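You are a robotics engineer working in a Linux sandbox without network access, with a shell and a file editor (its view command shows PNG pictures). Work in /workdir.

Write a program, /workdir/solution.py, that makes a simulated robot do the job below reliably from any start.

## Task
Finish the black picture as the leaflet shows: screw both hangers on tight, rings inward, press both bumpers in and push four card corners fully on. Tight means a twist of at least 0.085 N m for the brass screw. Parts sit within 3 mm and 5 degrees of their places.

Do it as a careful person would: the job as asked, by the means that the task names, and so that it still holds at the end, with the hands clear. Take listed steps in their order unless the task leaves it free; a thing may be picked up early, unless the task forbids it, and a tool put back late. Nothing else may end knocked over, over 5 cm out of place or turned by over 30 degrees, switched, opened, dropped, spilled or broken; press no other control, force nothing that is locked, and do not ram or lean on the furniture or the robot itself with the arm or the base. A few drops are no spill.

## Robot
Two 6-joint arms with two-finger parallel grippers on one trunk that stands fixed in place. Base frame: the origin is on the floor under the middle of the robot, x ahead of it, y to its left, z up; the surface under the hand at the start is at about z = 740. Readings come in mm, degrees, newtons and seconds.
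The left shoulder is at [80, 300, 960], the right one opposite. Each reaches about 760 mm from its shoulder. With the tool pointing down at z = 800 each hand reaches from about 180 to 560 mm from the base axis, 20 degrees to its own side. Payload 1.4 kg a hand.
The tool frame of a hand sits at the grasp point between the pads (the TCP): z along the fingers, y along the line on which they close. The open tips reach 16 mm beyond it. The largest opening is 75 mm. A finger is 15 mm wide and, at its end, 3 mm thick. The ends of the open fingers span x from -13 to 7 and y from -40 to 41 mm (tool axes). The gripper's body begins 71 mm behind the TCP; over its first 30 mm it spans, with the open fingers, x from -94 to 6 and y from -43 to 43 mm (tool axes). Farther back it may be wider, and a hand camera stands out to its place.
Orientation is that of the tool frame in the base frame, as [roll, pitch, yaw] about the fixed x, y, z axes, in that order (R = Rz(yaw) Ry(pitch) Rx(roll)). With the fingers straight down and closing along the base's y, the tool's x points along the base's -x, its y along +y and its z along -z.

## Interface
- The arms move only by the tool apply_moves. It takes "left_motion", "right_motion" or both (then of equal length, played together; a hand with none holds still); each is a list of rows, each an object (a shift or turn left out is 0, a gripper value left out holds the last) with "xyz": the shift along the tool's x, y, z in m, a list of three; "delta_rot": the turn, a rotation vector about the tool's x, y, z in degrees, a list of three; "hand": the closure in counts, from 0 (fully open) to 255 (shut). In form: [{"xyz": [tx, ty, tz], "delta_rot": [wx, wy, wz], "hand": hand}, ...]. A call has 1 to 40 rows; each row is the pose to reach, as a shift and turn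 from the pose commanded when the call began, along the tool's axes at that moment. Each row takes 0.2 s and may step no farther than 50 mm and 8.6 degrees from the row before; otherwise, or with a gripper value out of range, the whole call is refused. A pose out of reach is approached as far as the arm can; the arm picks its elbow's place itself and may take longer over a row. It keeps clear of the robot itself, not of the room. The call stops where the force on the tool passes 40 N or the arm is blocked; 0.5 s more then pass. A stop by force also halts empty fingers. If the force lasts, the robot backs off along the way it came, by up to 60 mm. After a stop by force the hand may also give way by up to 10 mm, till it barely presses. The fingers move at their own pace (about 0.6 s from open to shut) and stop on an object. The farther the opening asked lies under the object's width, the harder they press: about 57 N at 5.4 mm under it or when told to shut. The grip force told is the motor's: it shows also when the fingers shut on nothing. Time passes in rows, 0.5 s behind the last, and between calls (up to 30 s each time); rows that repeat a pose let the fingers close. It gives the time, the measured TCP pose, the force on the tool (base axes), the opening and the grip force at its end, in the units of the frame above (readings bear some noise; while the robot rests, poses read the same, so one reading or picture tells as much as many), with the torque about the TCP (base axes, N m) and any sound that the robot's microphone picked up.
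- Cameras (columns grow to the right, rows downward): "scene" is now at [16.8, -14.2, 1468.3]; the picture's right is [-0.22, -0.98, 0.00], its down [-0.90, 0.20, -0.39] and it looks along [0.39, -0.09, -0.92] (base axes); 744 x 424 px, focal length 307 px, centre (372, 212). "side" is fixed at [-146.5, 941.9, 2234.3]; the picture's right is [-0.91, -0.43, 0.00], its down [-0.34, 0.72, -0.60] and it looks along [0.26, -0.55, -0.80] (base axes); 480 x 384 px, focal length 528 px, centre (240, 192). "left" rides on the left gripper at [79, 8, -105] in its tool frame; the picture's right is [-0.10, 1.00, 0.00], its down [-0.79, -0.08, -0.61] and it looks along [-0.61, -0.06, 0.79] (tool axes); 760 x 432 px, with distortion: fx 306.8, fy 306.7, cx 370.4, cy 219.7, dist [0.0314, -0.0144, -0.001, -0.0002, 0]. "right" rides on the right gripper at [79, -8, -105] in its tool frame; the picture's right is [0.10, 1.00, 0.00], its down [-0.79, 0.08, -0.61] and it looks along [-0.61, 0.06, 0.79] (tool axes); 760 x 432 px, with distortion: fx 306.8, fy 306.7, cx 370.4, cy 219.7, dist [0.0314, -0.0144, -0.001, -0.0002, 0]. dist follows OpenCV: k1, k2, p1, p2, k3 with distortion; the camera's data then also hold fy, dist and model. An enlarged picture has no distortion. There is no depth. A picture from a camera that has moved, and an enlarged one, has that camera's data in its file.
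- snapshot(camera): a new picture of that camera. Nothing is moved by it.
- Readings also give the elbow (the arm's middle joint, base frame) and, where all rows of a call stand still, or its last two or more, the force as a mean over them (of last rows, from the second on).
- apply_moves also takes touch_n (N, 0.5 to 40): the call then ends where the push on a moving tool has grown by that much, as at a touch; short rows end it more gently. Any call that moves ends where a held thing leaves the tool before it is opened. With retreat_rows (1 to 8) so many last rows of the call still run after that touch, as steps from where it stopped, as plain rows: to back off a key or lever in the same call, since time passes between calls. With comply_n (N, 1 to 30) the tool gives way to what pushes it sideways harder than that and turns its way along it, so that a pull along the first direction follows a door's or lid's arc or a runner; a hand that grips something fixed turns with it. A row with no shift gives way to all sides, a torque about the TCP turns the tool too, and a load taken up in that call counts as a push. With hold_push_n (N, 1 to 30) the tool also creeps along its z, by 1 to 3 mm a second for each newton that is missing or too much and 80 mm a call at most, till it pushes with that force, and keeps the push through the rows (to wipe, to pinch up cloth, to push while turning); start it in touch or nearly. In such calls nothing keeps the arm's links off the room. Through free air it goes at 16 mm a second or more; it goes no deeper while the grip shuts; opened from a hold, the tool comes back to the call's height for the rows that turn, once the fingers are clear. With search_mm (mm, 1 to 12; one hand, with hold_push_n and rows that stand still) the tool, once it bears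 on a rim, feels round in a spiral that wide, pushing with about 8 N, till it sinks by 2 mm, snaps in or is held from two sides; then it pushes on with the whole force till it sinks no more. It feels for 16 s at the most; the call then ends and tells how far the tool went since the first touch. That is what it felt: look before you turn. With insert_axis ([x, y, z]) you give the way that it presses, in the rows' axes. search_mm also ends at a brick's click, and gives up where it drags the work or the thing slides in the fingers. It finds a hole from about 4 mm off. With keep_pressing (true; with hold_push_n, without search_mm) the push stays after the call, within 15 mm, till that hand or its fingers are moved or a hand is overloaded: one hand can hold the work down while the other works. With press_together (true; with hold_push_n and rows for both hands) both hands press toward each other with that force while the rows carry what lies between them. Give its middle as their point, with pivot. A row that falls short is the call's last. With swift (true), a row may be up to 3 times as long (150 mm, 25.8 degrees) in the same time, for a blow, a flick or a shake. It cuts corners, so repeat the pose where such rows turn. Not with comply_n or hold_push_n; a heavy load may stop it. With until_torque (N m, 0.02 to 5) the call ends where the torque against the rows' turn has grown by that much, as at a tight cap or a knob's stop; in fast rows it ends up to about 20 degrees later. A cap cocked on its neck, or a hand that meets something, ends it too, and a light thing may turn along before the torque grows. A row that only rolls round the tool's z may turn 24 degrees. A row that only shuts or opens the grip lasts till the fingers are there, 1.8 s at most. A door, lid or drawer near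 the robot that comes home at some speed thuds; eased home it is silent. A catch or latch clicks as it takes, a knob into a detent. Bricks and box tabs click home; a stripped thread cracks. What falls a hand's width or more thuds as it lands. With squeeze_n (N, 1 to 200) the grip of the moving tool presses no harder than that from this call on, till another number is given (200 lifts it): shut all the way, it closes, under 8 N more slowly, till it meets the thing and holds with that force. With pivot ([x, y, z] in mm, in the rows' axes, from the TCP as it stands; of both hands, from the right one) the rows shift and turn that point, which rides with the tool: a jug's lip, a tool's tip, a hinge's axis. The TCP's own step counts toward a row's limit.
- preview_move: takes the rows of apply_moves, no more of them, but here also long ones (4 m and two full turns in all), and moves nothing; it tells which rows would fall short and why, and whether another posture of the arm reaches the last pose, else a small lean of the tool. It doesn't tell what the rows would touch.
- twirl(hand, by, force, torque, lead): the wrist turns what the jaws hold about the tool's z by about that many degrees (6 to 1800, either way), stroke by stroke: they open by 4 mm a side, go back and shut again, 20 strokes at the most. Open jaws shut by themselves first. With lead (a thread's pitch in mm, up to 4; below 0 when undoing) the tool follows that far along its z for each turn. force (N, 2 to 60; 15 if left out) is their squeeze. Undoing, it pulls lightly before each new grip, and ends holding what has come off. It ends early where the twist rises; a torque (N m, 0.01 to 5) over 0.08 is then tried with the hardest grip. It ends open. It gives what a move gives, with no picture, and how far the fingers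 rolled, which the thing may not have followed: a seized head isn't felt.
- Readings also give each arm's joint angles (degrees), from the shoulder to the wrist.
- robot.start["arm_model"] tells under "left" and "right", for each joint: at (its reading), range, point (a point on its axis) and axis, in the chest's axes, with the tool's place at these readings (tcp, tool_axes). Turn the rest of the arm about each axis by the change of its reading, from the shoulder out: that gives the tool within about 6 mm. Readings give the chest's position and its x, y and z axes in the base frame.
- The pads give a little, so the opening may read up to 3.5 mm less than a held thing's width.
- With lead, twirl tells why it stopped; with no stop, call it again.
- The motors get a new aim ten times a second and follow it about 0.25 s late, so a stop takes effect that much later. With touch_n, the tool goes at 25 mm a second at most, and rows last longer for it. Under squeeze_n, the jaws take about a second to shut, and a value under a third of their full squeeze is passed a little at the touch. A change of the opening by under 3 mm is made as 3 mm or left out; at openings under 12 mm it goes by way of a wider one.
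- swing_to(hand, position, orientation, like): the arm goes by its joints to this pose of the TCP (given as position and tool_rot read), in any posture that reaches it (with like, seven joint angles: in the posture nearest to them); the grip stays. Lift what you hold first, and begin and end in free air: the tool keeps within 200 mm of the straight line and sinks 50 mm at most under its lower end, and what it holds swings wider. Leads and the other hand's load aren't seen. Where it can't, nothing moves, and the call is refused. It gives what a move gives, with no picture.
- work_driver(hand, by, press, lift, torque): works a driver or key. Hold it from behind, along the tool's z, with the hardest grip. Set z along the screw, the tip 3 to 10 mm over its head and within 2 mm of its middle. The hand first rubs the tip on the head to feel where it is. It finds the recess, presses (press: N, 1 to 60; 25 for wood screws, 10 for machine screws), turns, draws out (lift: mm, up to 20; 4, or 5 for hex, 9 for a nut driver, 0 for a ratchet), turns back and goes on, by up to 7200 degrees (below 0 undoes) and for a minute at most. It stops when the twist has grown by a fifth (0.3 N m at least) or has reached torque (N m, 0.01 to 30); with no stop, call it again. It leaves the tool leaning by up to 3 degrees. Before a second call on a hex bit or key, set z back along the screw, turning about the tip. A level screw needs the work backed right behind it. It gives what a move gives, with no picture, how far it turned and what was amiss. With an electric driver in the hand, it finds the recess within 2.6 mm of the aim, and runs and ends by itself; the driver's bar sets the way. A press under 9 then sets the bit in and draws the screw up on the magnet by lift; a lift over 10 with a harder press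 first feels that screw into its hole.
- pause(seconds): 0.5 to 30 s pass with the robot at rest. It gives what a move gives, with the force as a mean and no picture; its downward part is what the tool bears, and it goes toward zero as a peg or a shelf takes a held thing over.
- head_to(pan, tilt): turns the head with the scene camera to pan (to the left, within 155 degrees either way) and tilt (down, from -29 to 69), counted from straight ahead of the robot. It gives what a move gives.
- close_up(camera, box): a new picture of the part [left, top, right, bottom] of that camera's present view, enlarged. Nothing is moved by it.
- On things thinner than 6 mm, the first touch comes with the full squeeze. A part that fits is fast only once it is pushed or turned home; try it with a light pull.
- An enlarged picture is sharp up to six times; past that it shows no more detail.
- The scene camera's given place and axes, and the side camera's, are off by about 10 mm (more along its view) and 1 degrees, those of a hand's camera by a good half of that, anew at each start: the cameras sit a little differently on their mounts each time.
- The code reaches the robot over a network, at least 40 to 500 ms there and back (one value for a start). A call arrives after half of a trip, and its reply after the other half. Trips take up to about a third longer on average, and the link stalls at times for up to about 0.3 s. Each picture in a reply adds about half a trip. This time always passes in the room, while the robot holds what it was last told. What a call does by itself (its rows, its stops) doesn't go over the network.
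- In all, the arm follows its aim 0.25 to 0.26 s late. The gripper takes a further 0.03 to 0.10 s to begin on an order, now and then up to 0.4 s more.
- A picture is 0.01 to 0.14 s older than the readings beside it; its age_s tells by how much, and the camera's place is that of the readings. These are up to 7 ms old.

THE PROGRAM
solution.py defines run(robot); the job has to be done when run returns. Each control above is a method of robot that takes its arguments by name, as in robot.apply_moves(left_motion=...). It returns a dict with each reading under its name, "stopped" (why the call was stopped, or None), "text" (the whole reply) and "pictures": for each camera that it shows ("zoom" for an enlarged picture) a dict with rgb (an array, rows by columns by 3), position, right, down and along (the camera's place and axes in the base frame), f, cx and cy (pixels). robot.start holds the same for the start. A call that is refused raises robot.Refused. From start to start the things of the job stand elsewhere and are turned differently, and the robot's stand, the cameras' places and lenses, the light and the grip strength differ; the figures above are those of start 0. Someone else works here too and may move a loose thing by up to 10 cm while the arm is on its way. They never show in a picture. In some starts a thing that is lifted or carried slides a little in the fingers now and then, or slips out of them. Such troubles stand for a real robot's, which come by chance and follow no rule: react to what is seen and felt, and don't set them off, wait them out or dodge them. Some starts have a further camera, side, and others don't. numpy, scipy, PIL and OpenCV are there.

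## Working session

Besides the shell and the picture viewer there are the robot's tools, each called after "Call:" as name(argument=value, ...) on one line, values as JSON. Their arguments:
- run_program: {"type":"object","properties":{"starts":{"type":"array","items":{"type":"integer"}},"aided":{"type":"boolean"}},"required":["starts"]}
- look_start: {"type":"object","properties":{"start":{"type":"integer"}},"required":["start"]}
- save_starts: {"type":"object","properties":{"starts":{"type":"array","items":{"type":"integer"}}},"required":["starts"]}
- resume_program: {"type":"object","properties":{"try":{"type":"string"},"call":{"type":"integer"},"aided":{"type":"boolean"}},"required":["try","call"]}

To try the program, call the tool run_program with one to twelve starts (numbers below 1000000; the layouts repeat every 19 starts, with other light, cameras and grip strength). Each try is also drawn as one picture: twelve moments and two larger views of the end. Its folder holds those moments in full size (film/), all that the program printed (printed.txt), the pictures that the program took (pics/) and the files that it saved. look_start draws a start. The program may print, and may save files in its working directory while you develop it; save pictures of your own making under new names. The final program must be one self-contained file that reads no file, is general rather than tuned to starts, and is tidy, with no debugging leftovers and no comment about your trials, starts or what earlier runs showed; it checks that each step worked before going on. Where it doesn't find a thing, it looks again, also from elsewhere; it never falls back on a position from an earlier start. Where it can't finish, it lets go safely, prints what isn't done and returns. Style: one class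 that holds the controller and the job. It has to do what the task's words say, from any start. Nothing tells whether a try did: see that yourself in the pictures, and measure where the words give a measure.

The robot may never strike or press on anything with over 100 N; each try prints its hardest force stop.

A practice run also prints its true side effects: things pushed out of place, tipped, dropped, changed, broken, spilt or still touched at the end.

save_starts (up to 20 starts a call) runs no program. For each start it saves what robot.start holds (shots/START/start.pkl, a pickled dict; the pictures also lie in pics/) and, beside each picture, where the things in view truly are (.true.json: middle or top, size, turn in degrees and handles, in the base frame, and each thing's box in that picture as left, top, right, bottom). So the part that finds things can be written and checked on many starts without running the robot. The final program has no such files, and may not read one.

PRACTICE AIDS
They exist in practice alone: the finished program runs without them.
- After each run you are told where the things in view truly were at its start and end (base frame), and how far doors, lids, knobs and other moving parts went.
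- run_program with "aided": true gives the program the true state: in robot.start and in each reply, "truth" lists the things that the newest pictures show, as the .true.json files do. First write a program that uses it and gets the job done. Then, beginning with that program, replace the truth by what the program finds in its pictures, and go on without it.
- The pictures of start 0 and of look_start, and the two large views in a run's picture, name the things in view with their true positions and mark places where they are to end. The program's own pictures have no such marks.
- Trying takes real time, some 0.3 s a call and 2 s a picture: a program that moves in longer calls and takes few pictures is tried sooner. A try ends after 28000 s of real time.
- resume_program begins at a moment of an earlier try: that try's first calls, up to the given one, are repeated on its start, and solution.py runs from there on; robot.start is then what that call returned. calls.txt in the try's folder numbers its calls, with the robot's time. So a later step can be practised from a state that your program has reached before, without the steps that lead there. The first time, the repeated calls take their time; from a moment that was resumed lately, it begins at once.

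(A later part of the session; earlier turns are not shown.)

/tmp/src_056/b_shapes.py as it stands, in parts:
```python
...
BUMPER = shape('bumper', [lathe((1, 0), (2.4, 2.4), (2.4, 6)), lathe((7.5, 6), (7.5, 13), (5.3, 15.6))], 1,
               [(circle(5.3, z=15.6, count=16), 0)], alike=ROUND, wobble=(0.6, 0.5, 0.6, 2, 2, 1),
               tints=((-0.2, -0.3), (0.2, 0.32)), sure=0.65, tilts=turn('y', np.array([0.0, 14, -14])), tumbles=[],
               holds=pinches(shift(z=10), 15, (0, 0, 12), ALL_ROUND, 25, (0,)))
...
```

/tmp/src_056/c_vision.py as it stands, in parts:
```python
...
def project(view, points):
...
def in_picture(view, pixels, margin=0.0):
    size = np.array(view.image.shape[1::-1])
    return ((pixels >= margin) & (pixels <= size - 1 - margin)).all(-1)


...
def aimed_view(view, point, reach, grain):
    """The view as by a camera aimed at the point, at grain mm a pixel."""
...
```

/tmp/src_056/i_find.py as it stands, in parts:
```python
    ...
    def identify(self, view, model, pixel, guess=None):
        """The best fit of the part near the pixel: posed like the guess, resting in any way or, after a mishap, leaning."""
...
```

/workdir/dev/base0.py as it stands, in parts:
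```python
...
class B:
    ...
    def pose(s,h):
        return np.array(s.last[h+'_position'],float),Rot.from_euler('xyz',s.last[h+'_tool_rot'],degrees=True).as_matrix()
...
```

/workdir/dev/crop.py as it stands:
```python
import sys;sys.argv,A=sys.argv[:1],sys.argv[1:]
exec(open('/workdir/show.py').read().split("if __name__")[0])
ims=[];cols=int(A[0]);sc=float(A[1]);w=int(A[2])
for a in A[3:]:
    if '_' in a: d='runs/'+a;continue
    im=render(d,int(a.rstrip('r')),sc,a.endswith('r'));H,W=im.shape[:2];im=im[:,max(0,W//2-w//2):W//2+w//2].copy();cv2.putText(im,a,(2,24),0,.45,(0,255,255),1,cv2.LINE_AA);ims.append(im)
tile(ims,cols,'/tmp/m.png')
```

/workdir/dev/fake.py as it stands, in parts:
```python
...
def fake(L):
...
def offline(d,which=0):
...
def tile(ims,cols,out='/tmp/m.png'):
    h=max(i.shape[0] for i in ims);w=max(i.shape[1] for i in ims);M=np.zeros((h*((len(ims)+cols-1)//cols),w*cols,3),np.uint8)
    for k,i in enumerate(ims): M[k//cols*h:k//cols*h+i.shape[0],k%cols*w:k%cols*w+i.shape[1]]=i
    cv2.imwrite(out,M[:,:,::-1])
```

```bash
cd /workdir && cat src/i_find.py
```

```text
    # ------------------------------------------------------------ finding the loose parts

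    def box_corners(self, box):
        return carry(inverse(box[0]), brick(*np.c_[-box[1], box[1]]))

    def mask_room(self, view, tall=('leaflet', 'driver', 'block')):
        """Hides the robot and the tall things in the view."""
        pieces = [self.box_corners(box) for box in [SHELF] + [box for name, box in self.boxes.items() if name in tall]]
        for arm in self.arms:
            _, shoulder, elbow, _ = arm_frames(arm.side, arm.joints)
            if norm(view.pose[:3, 3] - self.tool(arm)[:3, 3]) > 160:
                balls = np.vstack([np.c_[self.spheres(arm, arm.joints)], beads(shoulder - (0, 0, 50), elbow, 7, 45)])
                pieces += [ball[:3] + circle(ball[3] + 4) @ view.pose[:3, :3].T for ball in balls]
        for piece in pieces:
            piece = np.linspace(piece[:, None], piece, 9).reshape(-1, 3) if len(piece) == 8 else piece
            ahead = carry(inverse(view.pose), piece)[:, 2] > 25
            hide(view, [piece[ahead]] if ahead.sum() > 2 else [])
        return view

    def level_under(self, points):
        """The height of what a part would rest on at these places."""
        levels = np.full(np.shape(points)[:-1], TABLE_Z)
        for name in ('parts board', 'corner board', 'rack', 'block', 'picture'):
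            bottom, top = self.box_corners(self.boxes[name])[:, 2].reshape(4, 2).mean(0)
            over = self.box_distance(self.boxes[name], points * (1, 1, 0) + (0, 0, top - 2)) < 0
            levels[over & (points[..., 2] > bottom - 15)] = top
        return levels

    def elbow_room(self, points, level, ignore):
        """How far the points are from all that rises above the level, but for the named things."""
        return np.min([self.box_distance(box, points) for box in self.obstacles(ignore)
                       if self.box_corners(box)[:, 2].max() > level + 3], 0)

    def sunk(self, model, pose):
        """How far the part, so posed, reaches into what it rests on."""
        return self.level_under(carry(pose, [model.middle]))[0] - carry(pose, model.points)[:, 2].min()

    def footings(self, view, pixel, model):
        """The places at which the part could stand to show at the pixel."""
        places, around = [], np.vstack([np.zeros(3), circle(0.4 * model.radius + 2, count=6)])
        line = np.vstack([on_level(view, pixel, z) for z in np.arange(TABLE_Z, PICTURE_Z + 30, 4)])
        for level in np.unique(self.level_under(line[:, None] + around)):
            middle = on_level(view, pixel, level + 0.45 * model.radius + 2)[0]
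            if level in self.level_under(middle + around) and self.in_sight(view.pose[:3, 3], middle, ('fence',), -6):
                places.append(shift(*middle[:2], level))
        return places

    @staticmethod
    def shows_stem(view, pose):
        """Whether a bumper on end has its stem up; its other end is smooth."""
        middle = carry(pose, (0, 0, 10.8)) + (0, 0, 5.3)
        near = aimed_view(view, middle, np.clip(5.3 * unit(view.pose[:3, 3] - middle)[2] - 1.5, 1.3, 2.9), 0.4)
        shade = np.log(blur(near.image.mean(2), 0.8) + 8)
        ramp = np.c_[np.indices(shade.shape).reshape(2, -1).T, np.ones(shade.size)]
        return np.std(shade.ravel() - ramp @ np.linalg.pinv(ramp) @ shade.ravel()) > 0.05

    def identify(self, view, model, pixel, guess=None):
        """The best fit of the part near the pixel: posed like the guess, resting in any way or, after a mishap, leaning."""
        reach, level = (0.8 * model.radius, 7) if guess is None else (17, 1.5)
        best, places = Record(score=0.0), self.footings(view, pixel, model)
        if guess is not None:
            best = self.try_poses(view, model, guess[None], reach, level, -0.06, best)
        for rank, rest in enumerate([*model.rests, *model.leans]):
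            if rank == len(model.rests):
                alike = [part.name for part in self.kind(model)]
                places = [place for place in places if any(part.setbacks for part in self.parts) and 0.3 < best.score < model.sure
                          and self.elbow_room(place[:3, 3], place[2, 3], alike) < model.radius + 5]
            yaws = np.arange(0.0, 360 / len(model.alike) if abs(rest[2, 2]) > 0.99 else 360, 12 if model.radius > 15 else 20)
            handicap = 0.08 * (rank > (model.alike is not ROUND)) + 0.03 * (rank >= len(model.rests))
            for place in places:
                best = self.try_poses(view, model, place @ turn('z', yaws) @ rest, reach, level, handicap, best)
        return best

    def try_poses(self, view, model, poses, reach, level, handicap, best):
        """The best fit of the part within reach of one of the poses, or the best so far."""
        leaning = handicap > 0.1
        for rough, start in search(view, model, poses, reach, model.pitch / 2, 2, level):
            if rough < max(0.25, 0.6 * best.score):
                continue
            rise, sight = (start - poses[0])[2, 3], (start - view.pose)[:3, 3]
            start = shift(*sight * (np.clip(rise, -2, 2) - rise) / sight[2]) @ start
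            reaches = self.reaches(view, model, start)
            if leaning:
                start = align(view, model, start, spread(3, 3, 2, 9, 9, 9), 2 * reaches).pose
            fit = align(view, model, start, spread(2, 2, 2 / level, 2, 2, 6), reaches)
            agreement, colour = likeness(view, model, fit.pose)
            fit.model, fit.score = model, 0.35 * fit.score * fit.seen + 0.65 * agreement - handicap
            fit.score -= (0.7 if handicap < 0 else 2) * norm(np.clip(tints(colour), *model.tints) - tints(colour))
            fit.score -= 0.06 * (abs(self.sunk(model, fit.pose)) > 3.5 and not leaning)
            if model is BUMPER and abs(start[2, 2]) > 0.95 and unit((view.pose - start)[:3, 3])[2] > 0.6:
                fit.score += max(handicap, 0) - 0.35 * (self.shows_stem(view, fit.pose) != (start[2, 2] < 0))
            fit.tint = tints(colour), agreement  # DEV
            best = max(best, fit, key=lambda fit: fit.score)
        return best

    @staticmethod
    def busy_spots(view):
        """The pixels round which edges run many ways."""
        grain = norm(on_level(view, np.array(view.hidden.shape[::-1]) / 2, BOARD_Z) - view.pose[:3, 3])[0] / view.focal[0]
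        field = edge_field(view.image, 5.0) * (view.hidden == 0)
        size, real, imaginary = np.moveaxis(blur(np.dstack([abs(field), field.real, field.imag]), 4 / grain), -1, 0)
        busy = size - np.hypot(real, imaginary)
        peaks = (busy == cv2.dilate(busy, np.ones((int(18 / grain),) * 2))) & (busy > 0.22) & (view.hidden == 0)
        return np.argwhere(peaks)[np.argsort(-busy[peaks]), ::-1].astype(float)[:14]

    def spot(self, view, models):
        """Fits of the models to whatever stands out in the view and is not known."""
        fits = []
        for pixel in self.busy_spots(self.mask_parts(self.mask_room(view))):
            for model in models:
                fit = self.identify(view, model, pixel)
                if fit.score > model.sure - 0.15 and (fit.score > model.sure or fit.pose[2, 3] < PICTURE_Z - 5):
                    print('   spot', model.name, fit.pose[:3, 3], fit.pose[2, 2].round(2), round(fit.score, 2), 'v', view.index)  # DEV
                    fits.append(fit)
                if fit.score > 0.75:
                    break
        return fits

    def let_down_at(self, place):
        """How often a part was taken to be at the place in vain."""
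        return sum(norm(place - other) < 14 for other in self.let_downs)

    def claim(self, fits, allowance):
        """Gives the best of the fits to the parts whose places aren't known."""
        for fit in sorted(fits, key=lambda fit: -fit.score):
            model, middle = fit.model, carry(fit.pose, fit.model.middle)
            doubt = 0.1 * min(self.let_down_at(middle), 2)
            taken = any(norm(middle - carry(part.pose, part.model.middle)) < 0.55 * (model.radius + part.model.radius)
                        for part in self.parts if part.pose is not None and {model.name, part.model.name} != {'hanger', 'screw'})
            missing = [part for part in self.parts if part.model is model and part.pose is None]
            if missing and not taken and fit.score - doubt > model.sure - allowance:
                min(missing, key=lambda part: norm(part.hint - middle)).pose = fit.pose

    def scan(self, parts, by_hand=False):
        """Looks for the parts round their hints with the scene camera, and then with the hands' where that can't see."""
        models = [model for model in (SCREW, BUMPER, HANGER, CORNER) if any(part.model is model for part in parts)]
        radius = max(model.radius for model in models)
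        places = carry(self.picture, np.vstack([brick(np.arange(-220, 221, 20), np.arange(-560, 521, 20), (0,)),
                                                brick((-115, -90, -60, 60, 90, 115), (-92, -75, -55, 55, 75, 92), (-80,))]))
        places[:, 2] = self.level_under(places) + 8
        chance = sum(np.exp(-(norm((places - part.hint)[:, :2]) / width)**2) * 170 / width
                     for part in parts if part.pose is None for width in (70, 170))
        unseen, fits = np.ones(len(places)), []
        for hand_held, reach in ((False, 55 + 1.8 * radius), (True, 60 + radius))[:1 + by_hand]:
            untried = hand_held | self.in_sight(np.broadcast_to(self.scene_pose[:3, 3], places.shape), places, margin=0)
            for _ in range(10):
                wanted = [model for model in models if any(part.model is model and part.pose is None for part in parts)]
                worth = chance * unseen * untried
                gain = np.exp(-(norm(places[:, None] - places) / reach)**6) @ worth * (1 + 0.1 * self.random.random(len(places)))
                if not wanted or gain.max() < 0.5:
                    break
                centre = places[gain.argmax()]
                near = norm(places - centre) < 0.7 * reach
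                arm = self.peer(centre, places[near], worth[near]) if hand_held else None
                untried &= ~near
                if arm or not hand_held:
                    view = self.look(arm, centre + brick((-reach, reach), (-reach, reach), (0,)))
                    fits += self.spot(view, wanted)
                    self.claim(fits, 0)
                    shown = in_view(view, project(view, places[:, None] + circle(radius, count=6))).all(1)
                    shown &= self.in_sight(np.broadcast_to(view.pose[:3, 3], places.shape), places, margin=8)
                    unseen[shown], untried[shown] = 0.08, False
            self.claim(fits, 0.15 if hand_held == by_hand else 0.04)

    def back_shades(self):
        """The fine shading of the picture's back for the scene camera, and where nothing known covers it."""
        view = self.mask_parts(self.mask_room(self.look(None, carry(self.picture, 1.1 * PICTURE.points))))
        pixels = project(view, carry(self.picture, PICTURE_BACK))
        image = sample(blur(view.image, 1), pixels)
        return np.log(image + 15) - np.log(cv2.medianBlur(image.astype(np.uint8), 61) + 15.0), in_view(view, pixels)

    def litter(self):
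        """The places where something unknown lies on the picture's back, the plainest first."""
        shades, seen = self.back_shades()
        near = np.ones((3, 3), np.uint8)
        change = np.maximum(shades - cv2.dilate(self.bare, near), cv2.erode(self.bare, near) - shades).max(2)
        changed = blur(((change > 0.2) * cv2.erode(seen.astype(np.uint8), near, iterations=3)).astype(np.float32), 3) > 0.12
        places = [carry(self.picture, PICTURE_BACK[patch[:, 1], patch[:, 0]].mean(0)) for patch in patches(changed, least=30)]
        return [place + 8 * unit(self.scene_pose[:3, 3] - place) for place in places]

    def examine(self, place, parts, allowance):
        """Looks closely with a hand's camera whether one of the parts is at the place."""
        models = {part.model.name: part.model for part in parts if part.pose is None}.values()
        arm = self.peer(place, [place], np.ones(1), (150.0, 190.0, 240.0)) if models else None
        if arm:
            view = self.mask_parts(self.look_at(arm, place, 22 + max(model.radius for model in models)))
            fits = [self.identify(view, model, pixel) for model in models
                    for pixel in project(view, place + np.vstack([np.zeros(3), circle(9, count=4)]))]
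            print('   examine', place, [(fit.model.name, fit.pose[2, 2].round(2), round(fit.score, 2)) for fit in fits if fit.score > 0.35], 'v', view.index)  # DEV
            self.claim([fit for fit in fits if fit.score > 0], allowance)

    def peer(self, centre, places, worth, distances=(230.0, 280.0)):
        """Takes a hand's camera to where it best sees these places round the centre. Gives the arm, or None."""
        choices = []
        for arm in self.arms:
            self.park(self.other(arm))
            joints, cameras = self.viewpoints(arm, centre, distances, 18, ('picture',))
            shown = sum(share * self.in_sight(cameras[:, :3, 3], place, margin=8) for place, share in zip(places, worth))
            merits = shown / (worth.sum() + 0.01) - 0.3 * cameras[:, 2, 2] - self.effort(arm, joints) / 1000
            choices += zip(merits, itertools.repeat(arm), joints)
        for _, arm, joints in sorted(choices, key=lambda choice: -choice[0])[:3]:
            if self.travel(arm, joints, FULL_OPENING):
                return arm
        return None
```

```bash
cd /workdir && python3 dev/crop.py 4 1 380 056_start177 14 204 205 211 212 213 5 6 7 8 9 10 2>&1 | tail -3; grep -n "examine\|spot" runs/056_start177/out.txt | cut -c1-110 | sed -n 17,60p
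```

```text
124:   spot hanger [ 198.4  -385.5   753.36] 0.5 0.62 v 106
125:   spot hanger [ 198.4  -385.49  753.31] 0.5 0.62 v 106
126:   spot hanger [ 198.4  -385.5   753.32] 0.5 0.62 v 106
331:   examine [ 400.12 -111.06  831.43] [('bumper', np.float64(-1.0), np.float64(0.74)), ('bumper', np.float6
343:   examine [ 397.73 -114.09  831.18] [('bumper', np.float64(-1.0), np.float64(0.75)), ('bumper', np.float6
355:   examine [ 398.93 -116.03  831.56] [('bumper', np.float64(0.73), np.float64(0.48)), ('bumper', np.float6
367:   examine [ 400.   -111.24  831.43] [('bumper', np.float64(-1.0), np.float64(0.74)), ('bumper', np.float6
379:   examine [ 400.11 -110.83  831.55] [('bumper', np.float64(-1.0), np.float64(0.75)), ('bumper', np.float6
391:   examine [ 400.57 -110.53  831.44] [('bumper', np.float64(-1.0), np.float64(0.75)), ('bumper', np.float6
470:   examine [281.22 -40.11 831.4 ] [('corner', np.float64(-0.05), np.float64(0.9)), ('corner', np.float64(-
550:   examine [ 396.48 -113.51  830.36] [('bumper', np.float64(-1.0), np.float64(0.75)), ('bumper', np.float6
563:   examine [ 400.68 -110.75  831.43] [('bumper', np.float64(0.74), np.float64(0.47)), ('bumper', np.float6
564:   spot bumper [ 396.77 -111.55  839.5 ] -1.0 0.68 v 368
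565:   spot bumper [ 396.77 -111.55  839.5 ] -1.0 0.7 v 370
566:   spot bumper [ 396.77 -111.57  839.5 ] -1.0 0.68 v 371
567:   spot bumper [ 396.77 -111.59  839.5 ] -1.0 0.69 v 372
568:   spot bumper [ 396.77 -111.53  839.5 ] -1.0 0.68 v 373
569:   spot bumper [ 397.29 -111.81  839.61] -1.0 0.73 v 383
583:   examine [ 392.29 -106.58  830.53] [('bumper', np.float64(0.73), np.float64(0.47)), ('bumper', np.float6
596:   examine [ 399.14 -115.79  831.46] [('bumper', np.float64(-1.0), np.float64(0.75)), ('bumper', np.float6
609:   examine [ 399.15 -115.74  831.44] [('bumper', np.float64(0.73), np.float64(0.48)), ('bumper', np.float6
610:   spot bumper [ 396.76 -111.58  839.5 ] -1.0 0.69 v 415
611:   spot bumper [ 396.76 -111.53  839.5 ] -1.0 0.69 v 417
612:   spot bumper [ 396.76 -111.56  839.5 ] -1.0 0.69 v 420
613:   spot bumper [ 397.67 -110.38  839.6 ] -1.0 0.67 v 425
```

View /tmp/m.png

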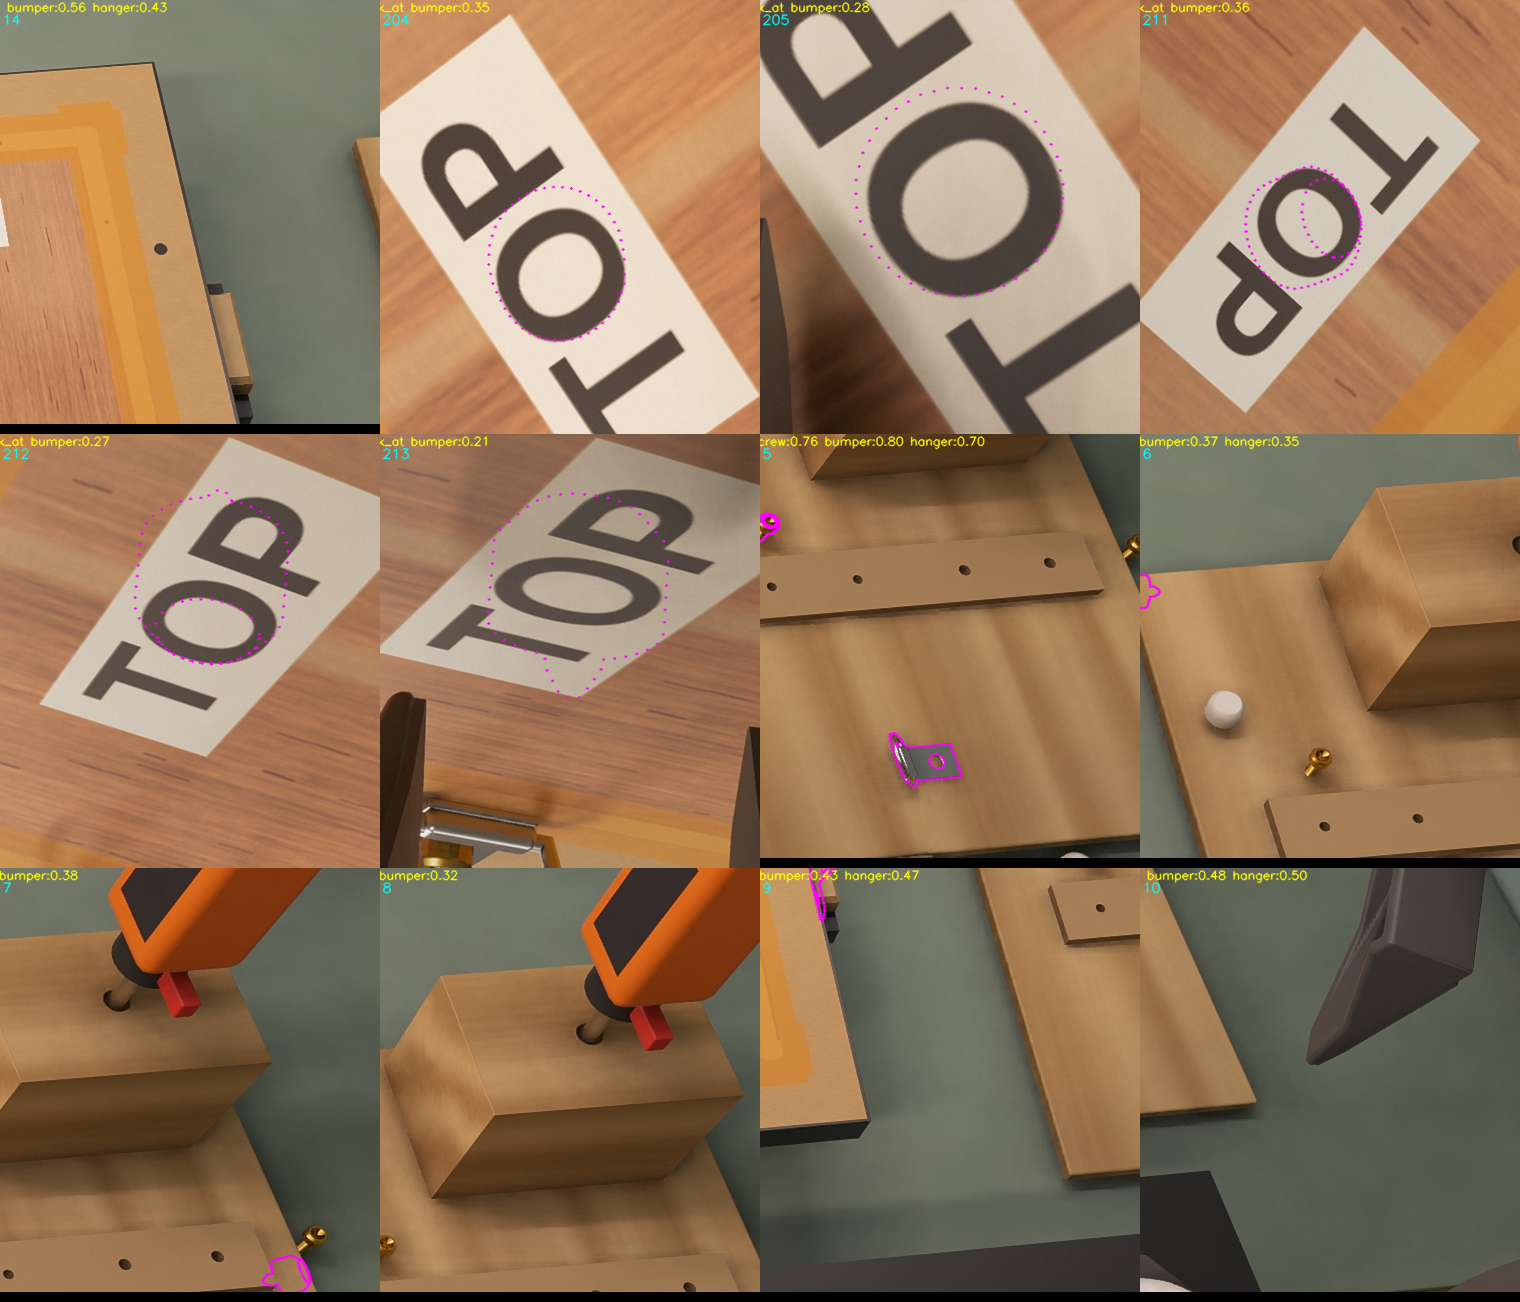

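```bash
cd /workdir && cat dev/fake.py; cat dev/crop.py | head -40; ls runs/056_start177 | head -20; ls runs/056_start177/pics | head -5
```

```text
import glob,json,pickle,time,sys
exec(''.join(open(f).read() for f in sorted(glob.glob('/workdir/src/[a-y]_*.py')))+open('/workdir/dev/hook.py').read())
def things(L): return list({(t['name'],tuple(t['centre'])):t for f in glob.glob(f'/workdir/shots/{L}/pics/*.true.json') for t in json.load(open(f))['things']}.values())
def fake(L):
    R=Record(start=pickle.load(open(f'/workdir/shots/{L}/start.pkl','rb')),n=0);job=PictureFitter(R);T={t['name']:t for t in things(L)}
    job.picture=shift(*FRAMES[L],824);self=job
    for a in job.arms: a.joints=a.aim=np.array([52.0*a.side,-22,112,84,0,-20*a.side]);a.calibrated=True
    self.set_box('table', shift(z=TABLE_Z), (0, -1500, -60), (1500, 1500, 0))
    self.set_box('picture', self.picture, (*-PICTURE_HALF, -PICTURE_THICKNESS), (*PICTURE_HALF, 0))
    self.set_box('cradle', self.picture, (-139, -22, -84), (139, 22, -10))
    self.set_box('cradle across', self.picture, (-22, -114, -84), (22, 114, -10))
    d=T['electric cross screwdriver'];D=shift(*d['centre'][:2],757)@turn('z',d['yaw']+90)
    job.driver=Record(name='driver',model=DRIVER,pose=D);B=D@shift(-85,30,-6);c=T.get('corner board') or dict(centre=np.mean([t['centre'] for t in things(L) if 'protector' in t['name']],0),yaw=T['corner protector']['yaw']+90);job.boards=[B,shift(*c['centre'][:2],751)@turn('z',c['yaw']+90)]
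    for m,p in zip((PARTS_BOARD,CORNER_BOARD),job.boards): self.set_box(m.name,p,m.points.min(0)-(1,1,11),m.points.max(0)+(1,1,0))
    self.set_box('rack', self.boards[0], (-21, -94, 0), (9, 79, 7))
    self.set_box('fence', self.picture, (-600, -900, -200), (800, -590, 800))
    l=T.get('hanger leaflet');LP=shift(*l['centre'][:2],740)@turn('z',l['yaw']+90)@shift(-78) if l else job.picture@shift(240,0,-84)
    self.set_box('leaflet', LP @ LEAFLET_LEAN, (-4, -220, 0), (60, 220, 308))
    self.set_box('block', D@shift(z=-6), BLOCK.points.min(0), BLOCK.points.max(0))
    self.set_box('driver', D, (-26, -24, 60), (26, 24, 222))
    true_parts(job,L)
    return job
def loadpic(f):
    p=json.load(open(f[:-4]+'.json'));p['rgb']=cv2.imread(f)[:,:,::-1].copy();return p
def offline(d,which=0):
    S=sorted(glob.glob(f'/workdir/runs/{d}/state_*.pkl'),key=lambda f:int(f.split('_')[-1][:-4]))
    job=PictureFitter.__new__(PictureFitter);job.robot=Record(n=0,clock=0);job.__dict__.update(pickle.load(open(S[which] if which<=0 else f'/workdir/runs/{d}/state_{which}.pkl','rb')))
    M={m.name:m for m in globals().values() if isinstance(m,Record) and hasattr(m,'pieces')}
    for p in job.parts+[job.driver]+getattr(job,'slots',[]):
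        if hasattr(p,'model'): p.model=M[p.model.name]
    for a in job.arms: a.__dict__.setdefault('pressing',np.zeros(6));a.rest=np.array([52.0*a.side,-22,112,84,0,-20*a.side])
    job.snags=[];job.setbacks=0
    V=pickle.load(open(f'/workdir/runs/{d}/views.pkl','rb'))
    F=sorted(glob.glob(f"/workdir/runs/{d}/pics/*.png"),key=lambda f:int(f.split('/')[-1].split('_')[0]))[-len(V):]
    def get(i):
        v=view_of(loadpic(F[i]),V[i]['pose'].copy());v.info=V[i];v.index=1000+i;T=V[i]['tool']
        if T is not None:
            hide(v,[carry(T,p) for p in [(FINGER+(0,V[i]['opening']/2,0))*(1,s,1) for s in (1,-1)]+[PALM]],2)
            a=[a for a in job.arms if a.name==V[i]['arm']][0];a.joints=job.joints_for(a,T)
        return v
    get.n=len(V);return job,get
def tile(ims,cols,out='/tmp/m.png'):
    h=max(i.shape[0] for i in ims);w=max(i.shape[1] for i in ims);M=np.zeros((h*((len(ims)+cols-1)//cols),w*cols,3),np.uint8)
    for k,i in enumerate(ims): M[k//cols*h:k//cols*h+i.shape[0],k%cols*w:k%cols*w+i.shape[1]]=i
    cv2.imwrite(out,M[:,:,::-1])
import sys;sys.argv,A=sys.argv[:1],sys.argv[1:]
exec(open('/workdir/show.py').read().split("if __name__")[0])
ims=[];cols=int(A[0]);sc=float(A[1]);w=int(A[2])
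for a in A[3:]:
    if '_' in a: d='runs/'+a;continue
    im=render(d,int(a.rstrip('r')),sc,a.endswith('r'));H,W=im.shape[:2];im=im[:,max(0,W//2-w//2):W//2+w//2].copy();cv2.putText(im,a,(2,24),0,.45,(0,255,255),1,cv2.LINE_AA);ims.append(im)
tile(ims,cols,'/tmp/m.png')
calls.txt
film
film.png
moves.pkl
out.txt
pics
printed.txt
solution.py
state_171.pkl
state_436.pkl
state_448.pkl
state_46.pkl
state_460.pkl
state_473.pkl
state_486.pkl
state_499.pkl
state_667.pkl
state_799.pkl
state_813.pkl
state_868.pkl
000_left.json
000_left.png
000_right.json
000_right.png
000_scene.json
```

```bash
cd /workdir && cat src/c_vision.py | sed -n 1,300p
```

```text
# ---------------------------------------------------------------- pictures

def view_of(picture, pose):
    """A picture together with the pose of the camera that took it."""
    return Record(image=picture['rgb'].astype(np.float32), pose=pose, hidden=np.zeros(picture['rgb'].shape[:2], np.uint8),
                  focal=np.array([picture['f'], picture.get('fy', picture['f'])], float),
                  centre=np.array([picture['cx'], picture['cy']], float) - 0.5,
                  distortion=np.array(picture.get('dist', np.zeros(5)), float))


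def project(view, points):
    local = (points - view.pose[:3, 3]) @ view.pose[:3, :3]
    x, y = np.moveaxis(local[..., :2] / np.maximum(local[..., 2:], 1), -1, 0)
    k1, k2, p1, p2, _ = view.distortion
    square = np.minimum(x * x + y * y, 2.6)
    gain = 1 + k1 * square + k2 * square**2
    bent = [x * gain + 2 * p1 * x * y + p2 * (square + 2 * x * x),
            y * gain + 2 * p2 * x * y + p1 * (square + 2 * y * y)]
    return np.stack(bent, -1) * view.focal + view.centre


def rays(view, pixels):
    flat = (np.reshape(pixels, (-1, 1, 2)) - view.centre) / view.focal
    flat = cv2.undistortPoints(flat, np.eye(3), view.distortion).reshape(-1, 2)
    return unit(np.c_[flat, np.ones(len(flat))] @ view.pose[:3, :3].T)


def on_level(view, pixels, z):
    """Where the pixels' rays meet the level z."""
    along = rays(view, pixels)
    return view.pose[:3, 3] + along * ((z - view.pose[2, 3]) / along[:, 2])[:, None]


def in_picture(view, pixels, margin=0.0):
    size = np.array(view.image.shape[1::-1])
    return ((pixels >= margin) & (pixels <= size - 1 - margin)).all(-1)


def sample(image, pixels):
    pixels = pixels.astype(np.float32)
    return cv2.remap(image, pixels[..., 0], pixels[..., 1], cv2.INTER_LINEAR, borderMode=cv2.BORDER_REPLICATE)


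def blur(image, sigma):
    return cv2.GaussianBlur(image, (0, 0), sigma)


def aimed_view(view, point, reach, grain):
    """The view as by a camera aimed at the point, at grain mm a pixel."""
    along = point - view.pose[:3, 3]
    right = unit(np.cross(view.pose[:3, 1], along))
    axes = np.c_[right, np.cross(unit(along), right), unit(along)]
    half, focal = int(reach / grain), norm(along) / grain
    row, column = np.mgrid[-half:half + 1, -half:half + 1]
    pixels = project(view, view.pose[:3, 3] + np.dstack([column, row, np.full(row.shape, focal)]) @ axes.T)
    image = sample(blur(view.image, max(0.3, 0.45 * view.focal[0] / focal)), pixels)
    return Record(image=image, pose=pose_of(view.pose[:3, 3], axes), focal=np.full(2, focal),
                  centre=np.full(2, float(half)), distortion=np.zeros(5), hidden=~in_view(view, pixels))


def outline(view, model, pose, coarseness=1.0):
    """Points of the model's outline in this view, their outward normals in the picture and their shades.

    A shade of 1 says that the inside is the brighter side, -1 the darker, 0 either.
    """
    starts, ends, owners, shades, hulls = [], [], [], [], []
    for index, piece in enumerate(model.pieces):
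        pixels = project(view, carry(pose, piece))
        order = cv2.convexHull(pixels.astype(np.float32), returnPoints=False).ravel()
        hulls.append(pixels[order])
        starts.append(piece[order])
        ends.append(piece[np.roll(order, -1)])
        owners += [index] * len(order)
        shades += [0] * len(order)
    eye = carry(inverse(pose), view.pose[:3, 3])
    for loop, shade in model.loops:
        if unit(np.cross(loop[1] - loop[0], loop[2] - loop[1])) @ unit(eye - loop[0]) > 0.1:
            starts.append(np.roll(loop, -1, 0))
            ends.append(loop)
            owners += [-1] * len(loop)
            shades += [shade] * len(loop)
    if not starts:
        return np.zeros((0, 3)), np.zeros((0, 2)), np.zeros(0)
    starts, ends, owners = np.vstack(starts), np.vstack(ends), np.array(owners)
    lengths = norm(np.cross(ends - starts, unit(starts - eye))) / (model.pitch * coarseness)
    lengths = np.maximum(lengths, np.where(owners < 0, 1 / coarseness, 1e-6))
    marks = np.arange(0.5, lengths.sum())
    edge = np.searchsorted(np.cumsum(lengths), marks)
    left = (np.cumsum(lengths)[edge] - marks) / lengths[edge]
    points = ends[edge] + (starts - ends)[edge] * left[:, None]
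    tangents = unit(project(view, carry(pose, ends)) - project(view, carry(pose, starts)))[edge]
    normals = tangents[:, ::-1] * (1, -1)
    beyond = project(view, carry(pose, points)) + normals * 0.2 * view.focal[0] / norm(eye)
    free = np.ones(len(points), bool)
    for index, hull in enumerate(hulls):
        outward = (np.roll(hull, -1, 0) - hull)[:, ::-1] * (1, -1)
        covered = (beyond @ outward.T < (hull * outward).sum(1)).all(1)
        free &= ~covered | (owners[edge] == index) | (owners[edge] < 0)
    return points[free], normals[free], np.array(shades)[edge][free]


def silhouette(view, pieces, rim=0):
    """Which pixels the convex pieces cover."""
    mask = np.zeros(view.hidden.shape, np.uint8)
    for piece in pieces:
        hull = cv2.convexHull(np.rint(np.clip(project(view, piece), -1e4, 1e4)).astype(np.int32))
        cv2.fillConvexPoly(mask, hull, 1)
        cv2.polylines(mask, [hull], True, 1, max(1, 2 * rim))
    return mask > 0


def hide(view, pieces, rim=2):
    """Marks what the convex pieces cover in the view as not to be trusted."""
    view.hidden |= silhouette(view, pieces, rim)


def in_view(view, pixels):
    """Which of the pixels lie in the picture and are not hidden."""
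    inside = in_picture(view, pixels, 3)
    column, row = np.rint(pixels * inside[..., None]).astype(int).T
    return inside & (view.hidden[row, column].T == 0)


def edge_field(image, faint=2.5):
    """Edge directions as complex numbers of the doubled angle, near 1 in size at clear edges."""
    smooth = blur(image, 0.7)
    slope = (cv2.Sobel(smooth, -1, 1, 0) + 1j * cv2.Sobel(smooth, -1, 0, 1)) / 8
    return (slope**2).sum(2) / ((np.abs(slope)**2).sum(2) + faint**2)


def search(view, model, poses, reach, grain, keep=4, level=1e3):
    """Slides each pose up to reach across the view; gives the best matches as (score, pose).

    A change of height counts level times as much as one of place.
    """
    centre = np.mean([carry(pose, model.middle) for pose in poses], 0)
    near = aimed_view(view, centre, reach + 1.5 * model.radius + 8 * grain, grain)
    field = (edge_field(near.image, 6.0) * ~near.hidden).astype(np.complex64)
    span = int(reach / grain)
    windows = np.lib.stride_tricks.sliding_window_view(field, (2 * span + 1, 2 * span + 1))
    matches = []
    for pose in poses:
        points, normals, _ = outline(near, model, pose, 1.6)
        if len(points) < 8:
            continue
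        corner = np.clip(np.rint(project(near, carry(pose, points))).astype(int) - span, 0, len(windows) - 1)
        wanted = ((normals[:, 0] - 1j * normals[:, 1])**2).astype(np.complex64)
        scores = np.tensordot(wanted, windows[corner[:, 1], corner[:, 0]], 1).real / len(points)
        peaks = np.argwhere(scores == cv2.dilate(scores, np.ones((9, 9), np.uint8)))
        middle = carry(pose, model.middle)
        for row, column in peaks[np.argsort(-scores[tuple(peaks.T)])[:max(1, keep // len(poses))]]:
            ray, sight = rays(near, project(near, middle) + (column - span, row - span))[0], middle - view.pose[:3, 3]
            weighted = ray * (1, 1, level**2)
            matches.append((float(scores[row, column]), shift(*ray * (weighted @ sight) / (weighted @ ray) - sight) @ pose))
    return sorted(matches, key=lambda match: -match[0])[:keep]


def find_moved(views, reckoned, shiny, point, reach, grain=0.2):
    """Finds a thing near the point by what has changed between two views of a still camera.

    Its convex pieces are given as reckoned for each view; what the shiny pieces mirror doesn't count.
    Gives the area that speaks for it and the shift, across the line of sight, to where it truly is.
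    """
    before, after = (aimed_view(view, point, 20 + reach / 2, grain) for view in views)
    change = np.log(blur(after.image, 1) + 10) - np.log(blur(before.image, 1) + 10)
    shadows = cv2.medianBlur(np.pad(np.clip(128.5 + 200 * change, 0, 255).astype(np.uint8), [(60,), (60,), (0,)], 'reflect'), 121)
    change -= (shadows[60:-60, 60:-60].astype(np.float32) - 128) / 200
    change = ((change - 0.6 * change.mean(2, keepdims=True))**2).sum(2)
    change, shown = cv2.morphologyEx(change, cv2.MORPH_OPEN, np.ones((5, 5), np.uint8)), ~(before.hidden | after.hidden)
    usual = 2 * np.sqrt(np.prod(np.percentile(np.r_[change[shown], 0], (50, 97)))) + 1e-4
    evidence = shown * np.minimum((change - usual) / (change + usual), 1 - 1.15 * silhouette(after, shiny, 2))
    wide = aimed_view(views[1], point, 20 + 1.5 * reach, grain)
    old, new = (silhouette(wide, pieces) for pieces in reckoned)
    areas = sum(cv2.matchTemplate(mask.astype(np.float32), weights.astype(np.float32), cv2.TM_CCORR)
                for mask, weights in ((old ^ new, evidence), (old & new, np.maximum(evidence, -0.5))))
    _, area, _, place = cv2.minMaxLoc(areas)
    return area * grain**2, after.pose[:3, :2] @ (len(areas) // 2 - np.array(place)) * grain


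def likeness(view, model, pose):
    """How well the model, so posed, accounts for the picture (0 to 1), and the colour inside it."""
    near = aimed_view(view, carry(pose, model.middle), 1.3 * model.radius + 3, model.pitch / 2)
    points, normals, _ = outline(near, model, pose)
    field = edge_field(near.image, 6.0) * ~near.hidden
    column, row = np.rint(project(near, carry(pose, points)) + normals * [[[-0.7]], [[0.7]]]).astype(int).T
    agreement = (field[row, column].T * (normals[:, 0] - 1j * normals[:, 1])**2).real.max(0).mean()
    inside = near.image[silhouette(near, [carry(pose, piece) for piece in model.pieces]) & ~near.hidden]
    return agreement, np.median(inside, axis=0) if len(inside) else np.zeros(3)


def nearest_edges(view, pixels, normals, shades, reach):
    """How far along each normal the likeliest edge lies, and how clear it is (0 to 1)."""
    steps = np.arange(-np.ceil(reach) - 1.5, np.ceil(reach) + 1.6, 0.5)
    line = pixels[:, None] + normals[:, None] * steps[:, None]
    side = normals[:, None, ::-1] * (1, -1)
    strips = [sample(view.image, line + side * k) for k in (-1.2, 0, 1.2)]
    profile = sum(strips) / 3
    across = norm(profile[:, 4:] + profile[:, 3:-1] - profile[:, 1:-3] - profile[:, :-4]) / 3
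    along = norm(strips[2] - strips[0])[:, 2:-2] / 2.4
    before, here, after = across[:, :-2], across[:, 1:-1], across[:, 2:]
    clear = np.clip((here**2 - along[:, 1:-1]**2) / (here**2 + along[:, 1:-1]**2 + 9), 0, 1)
    merit = clear * np.sqrt(here) * np.exp(-(steps[3:-3] / reach)**2) * ((here >= before) & (here > after))
    merit *= (profile[:, 5:-1] - profile[:, 1:-5]).sum(2) * shades[:, None] <= 0
    best = np.arange(len(pixels)), merit.argmax(1)
    curve = np.minimum(before[best] + after[best] - 2 * here[best], -1e-6)
    offsets = steps[3:-3][best[1]] + np.clip((before[best] - after[best]) / curve / 4, -0.3, 0.3)
    return offsets, clear[best] * (merit[best] > 0)


def align(view, model, pose, doubt, reaches):
    """Fits the model's outline to the edges in the view.

    The doubt is the covariance of the pose as stepped() moves it; the reaches
    are the search widths in pixels. Gives the pose, its new doubt and the
    share of the outline that lies on clear edges.
    """
    prior, firmness, score = pose, inverse(doubt), 0.0
    for reach in reaches:
        points, normals, shades = outline(view, model, pose)
        pixels = project(view, carry(pose, points))
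        seen = in_view(view, pixels)
        if seen.sum() < 12:
            return Record(pose=prior, doubt=inverse(firmness), score=0.0, seen=0.0)
        points, normals, pixels = points[seen], normals[seen], pixels[seen]
        offsets, clear = nearest_edges(view, pixels, normals, shades[seen], reach)
        world = carry(pose, points)
        motions = [axis for axis in np.eye(3)] + [np.radians(np.cross(axis, world - pose[:3, 3])) for axis in np.eye(3)]
        slopes = np.array([((project(view, world + 0.01 * motion) - pixels) * normals).sum(1) * 100
                           for motion in motions]).T
        step, drift = np.zeros(6), gap(pose, prior)
        for width in np.maximum(np.array([1, 0.5, 0.25, 0.15]) * reach, 0.6):
            weights = clear / (1 + ((offsets - slopes @ step) / width)**2)**2 / (2 * width)**2
            doubt = inverse(slopes.T * weights @ slopes + firmness)
            step = doubt @ (slopes.T @ (weights * offsets) - firmness @ drift)
        pose = stepped(pose, step)
        score = np.mean(clear * np.exp(-((offsets - slopes @ step) / 1.5)**2))
    return Record(pose=pose, doubt=doubt, score=score, seen=seen.mean())


def merge(pose, doubt, fit, eye, scatter=0.25, depth_scatter=0.012):
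    """Weighs a pose against a fit seen from the eye, whose depth is little sure. Gives the pose and its doubt."""
    sight = np.r_[fit.pose[:3, 3] - eye, 0, 0, 0]
    noise = fit.doubt + spread(*[scatter] * 3, 0.5, 0.5, 0.5) + np.outer(sight, sight) * depth_scatter**2
    gain = doubt @ inverse(doubt + noise)
    return stepped(pose, gain @ gap(fit.pose, pose)), doubt - gain @ doubt


def spread(*sigmas):
    return np.diag(np.square(np.array(sigmas, float)))


def whitener(doubt):
    return inverse(np.linalg.cholesky(doubt))


def plan_view(view, z, low, high, grain):
    """The level z as seen from above, with the place of each pixel."""
    x, y = np.meshgrid(np.arange(low[0], high[0], grain), np.arange(low[1], high[1], grain))
    places = np.dstack([x, y, np.full(x.shape, z)])
    pixels = project(view, places)
    return sample(view.image, pixels) * in_picture(view, pixels)[..., None], places


def tints(image):
    """How much redder than green, and how much greener than blue, each pixel is."""
    red, green, blue = np.moveaxis(np.log(image + 8), -1, 0)
    return red - green, green - blue


def patches(mask, opening=0, least=1):
    """The pixels (column, row) of each patch of the mask, the largest first."""
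    mask = mask.astype(np.uint8)
    if opening:
        mask = cv2.morphologyEx(mask, cv2.MORPH_OPEN, np.ones((opening, opening), np.uint8))
    _, labels, stats, _ = cv2.connectedComponentsWithStats(mask)
    return [np.argwhere(labels == label)[:, ::-1] for label in 1 + np.argsort(-stats[1:, 4]) if stats[label, 4] >= least]


def match_pattern(plan, places, pattern, yaws):
    """The score and pose at which a pattern of shaded rectangles fits a plan view best."""
    grain = places[0, 1, 0] - places[0, 0, 0]
    half = int((np.abs(pattern).max() + 25) / grain)
    y, x = np.mgrid[-half:half + 1, -half:half + 1] * grain
    plan = (plan + 0.02 * (np.indices(plan.shape).sum(0) % 2)).astype(np.float32)  # a blank area would fit anything
    matches = []
    for yaw in yaws:
        local = (x + 1j * y) * np.exp(-1j * np.radians(yaw))
        template = np.zeros(x.shape, np.float32)
        for near, far, width, shade in pattern:
            template[(local.real > near) & (local.real < far) & (np.abs(local.imag) < width)] = shade
        _, score, _, (column, row) = cv2.minMaxLoc(cv2.matchTemplate(plan, blur(template, 0.8), cv2.TM_CCOEFF_NORMED))
        matches.append((score, shift(*places[row + half, column + half]) @ turn('z', yaw)))
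    return max(matches, key=lambda match: match[0])


ON_LEVEL = spread(2, 2, 0.1, 0.3, 0.3, 5)
ARM_SCATTER = spread(0.35, 0.35, 0.3, 0.12, 0.12, 0.15)
```

```bash
cd /workdir && cat > dev/t_177.py <<'E'
exec(open('dev/fake.py').read())
job,get=offline('056_start177',46)
P=np.array([202.0,-462,748]);ims=[]
for i in list(range(4,16))+list(range(100,110))+list(range(362,388))+list(range(410,432)):
    v=get(i);px=project(v,P)
    if in_picture(v,px) and v.focal[0]>320:
        n=aimed_view(v,P,45,0.4);im=n.image.astype(np.uint8).copy();cv2.putText(im,f"{i} {v.info['arm']}",(2,14),0,.45,(255,255,0),1);ims.append(im)
        fit=job.identify(v,BUMPER,px)
        print(i,v.info['arm'],px.round(),round(fit.score,2),getattr(fit,'tint',None),fit.pose[:3,3].round() if fit.score else '')
tile(ims,6)
E
python3 dev/t_177.py
```

```text
5 None [503. 416.] 0.0 None 
10 None [149. 258.] 0.54 ((np.float32(0.098724365), np.float32(0.08746815)), np.float64(0.6738559126403704)) [ 200. -456.  741.]
11 None [459. 421.] 0.0 None 
12 None [430. 239.] 0.55 ((np.float32(0.09529066), np.float32(0.090572834)), np.float64(0.6753140820337696)) [ 200. -456.  741.]
100 None [139. 219.] 0.55 ((np.float32(0.09826803), np.float32(0.09065819)), np.float64(0.6919714541415497)) [ 197. -462.  741.]
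104 None [297. 343.] 0.55 ((np.float32(0.096180916), np.float32(0.08782959)), np.float64(0.6692285246143564)) [ 200. -456.  741.]
106 right [330. 249.] 0.39 ((np.float32(0.0742507), np.float32(0.113093376)), np.float64(0.4918365646528558)) [ 201. -457.  741.]
```

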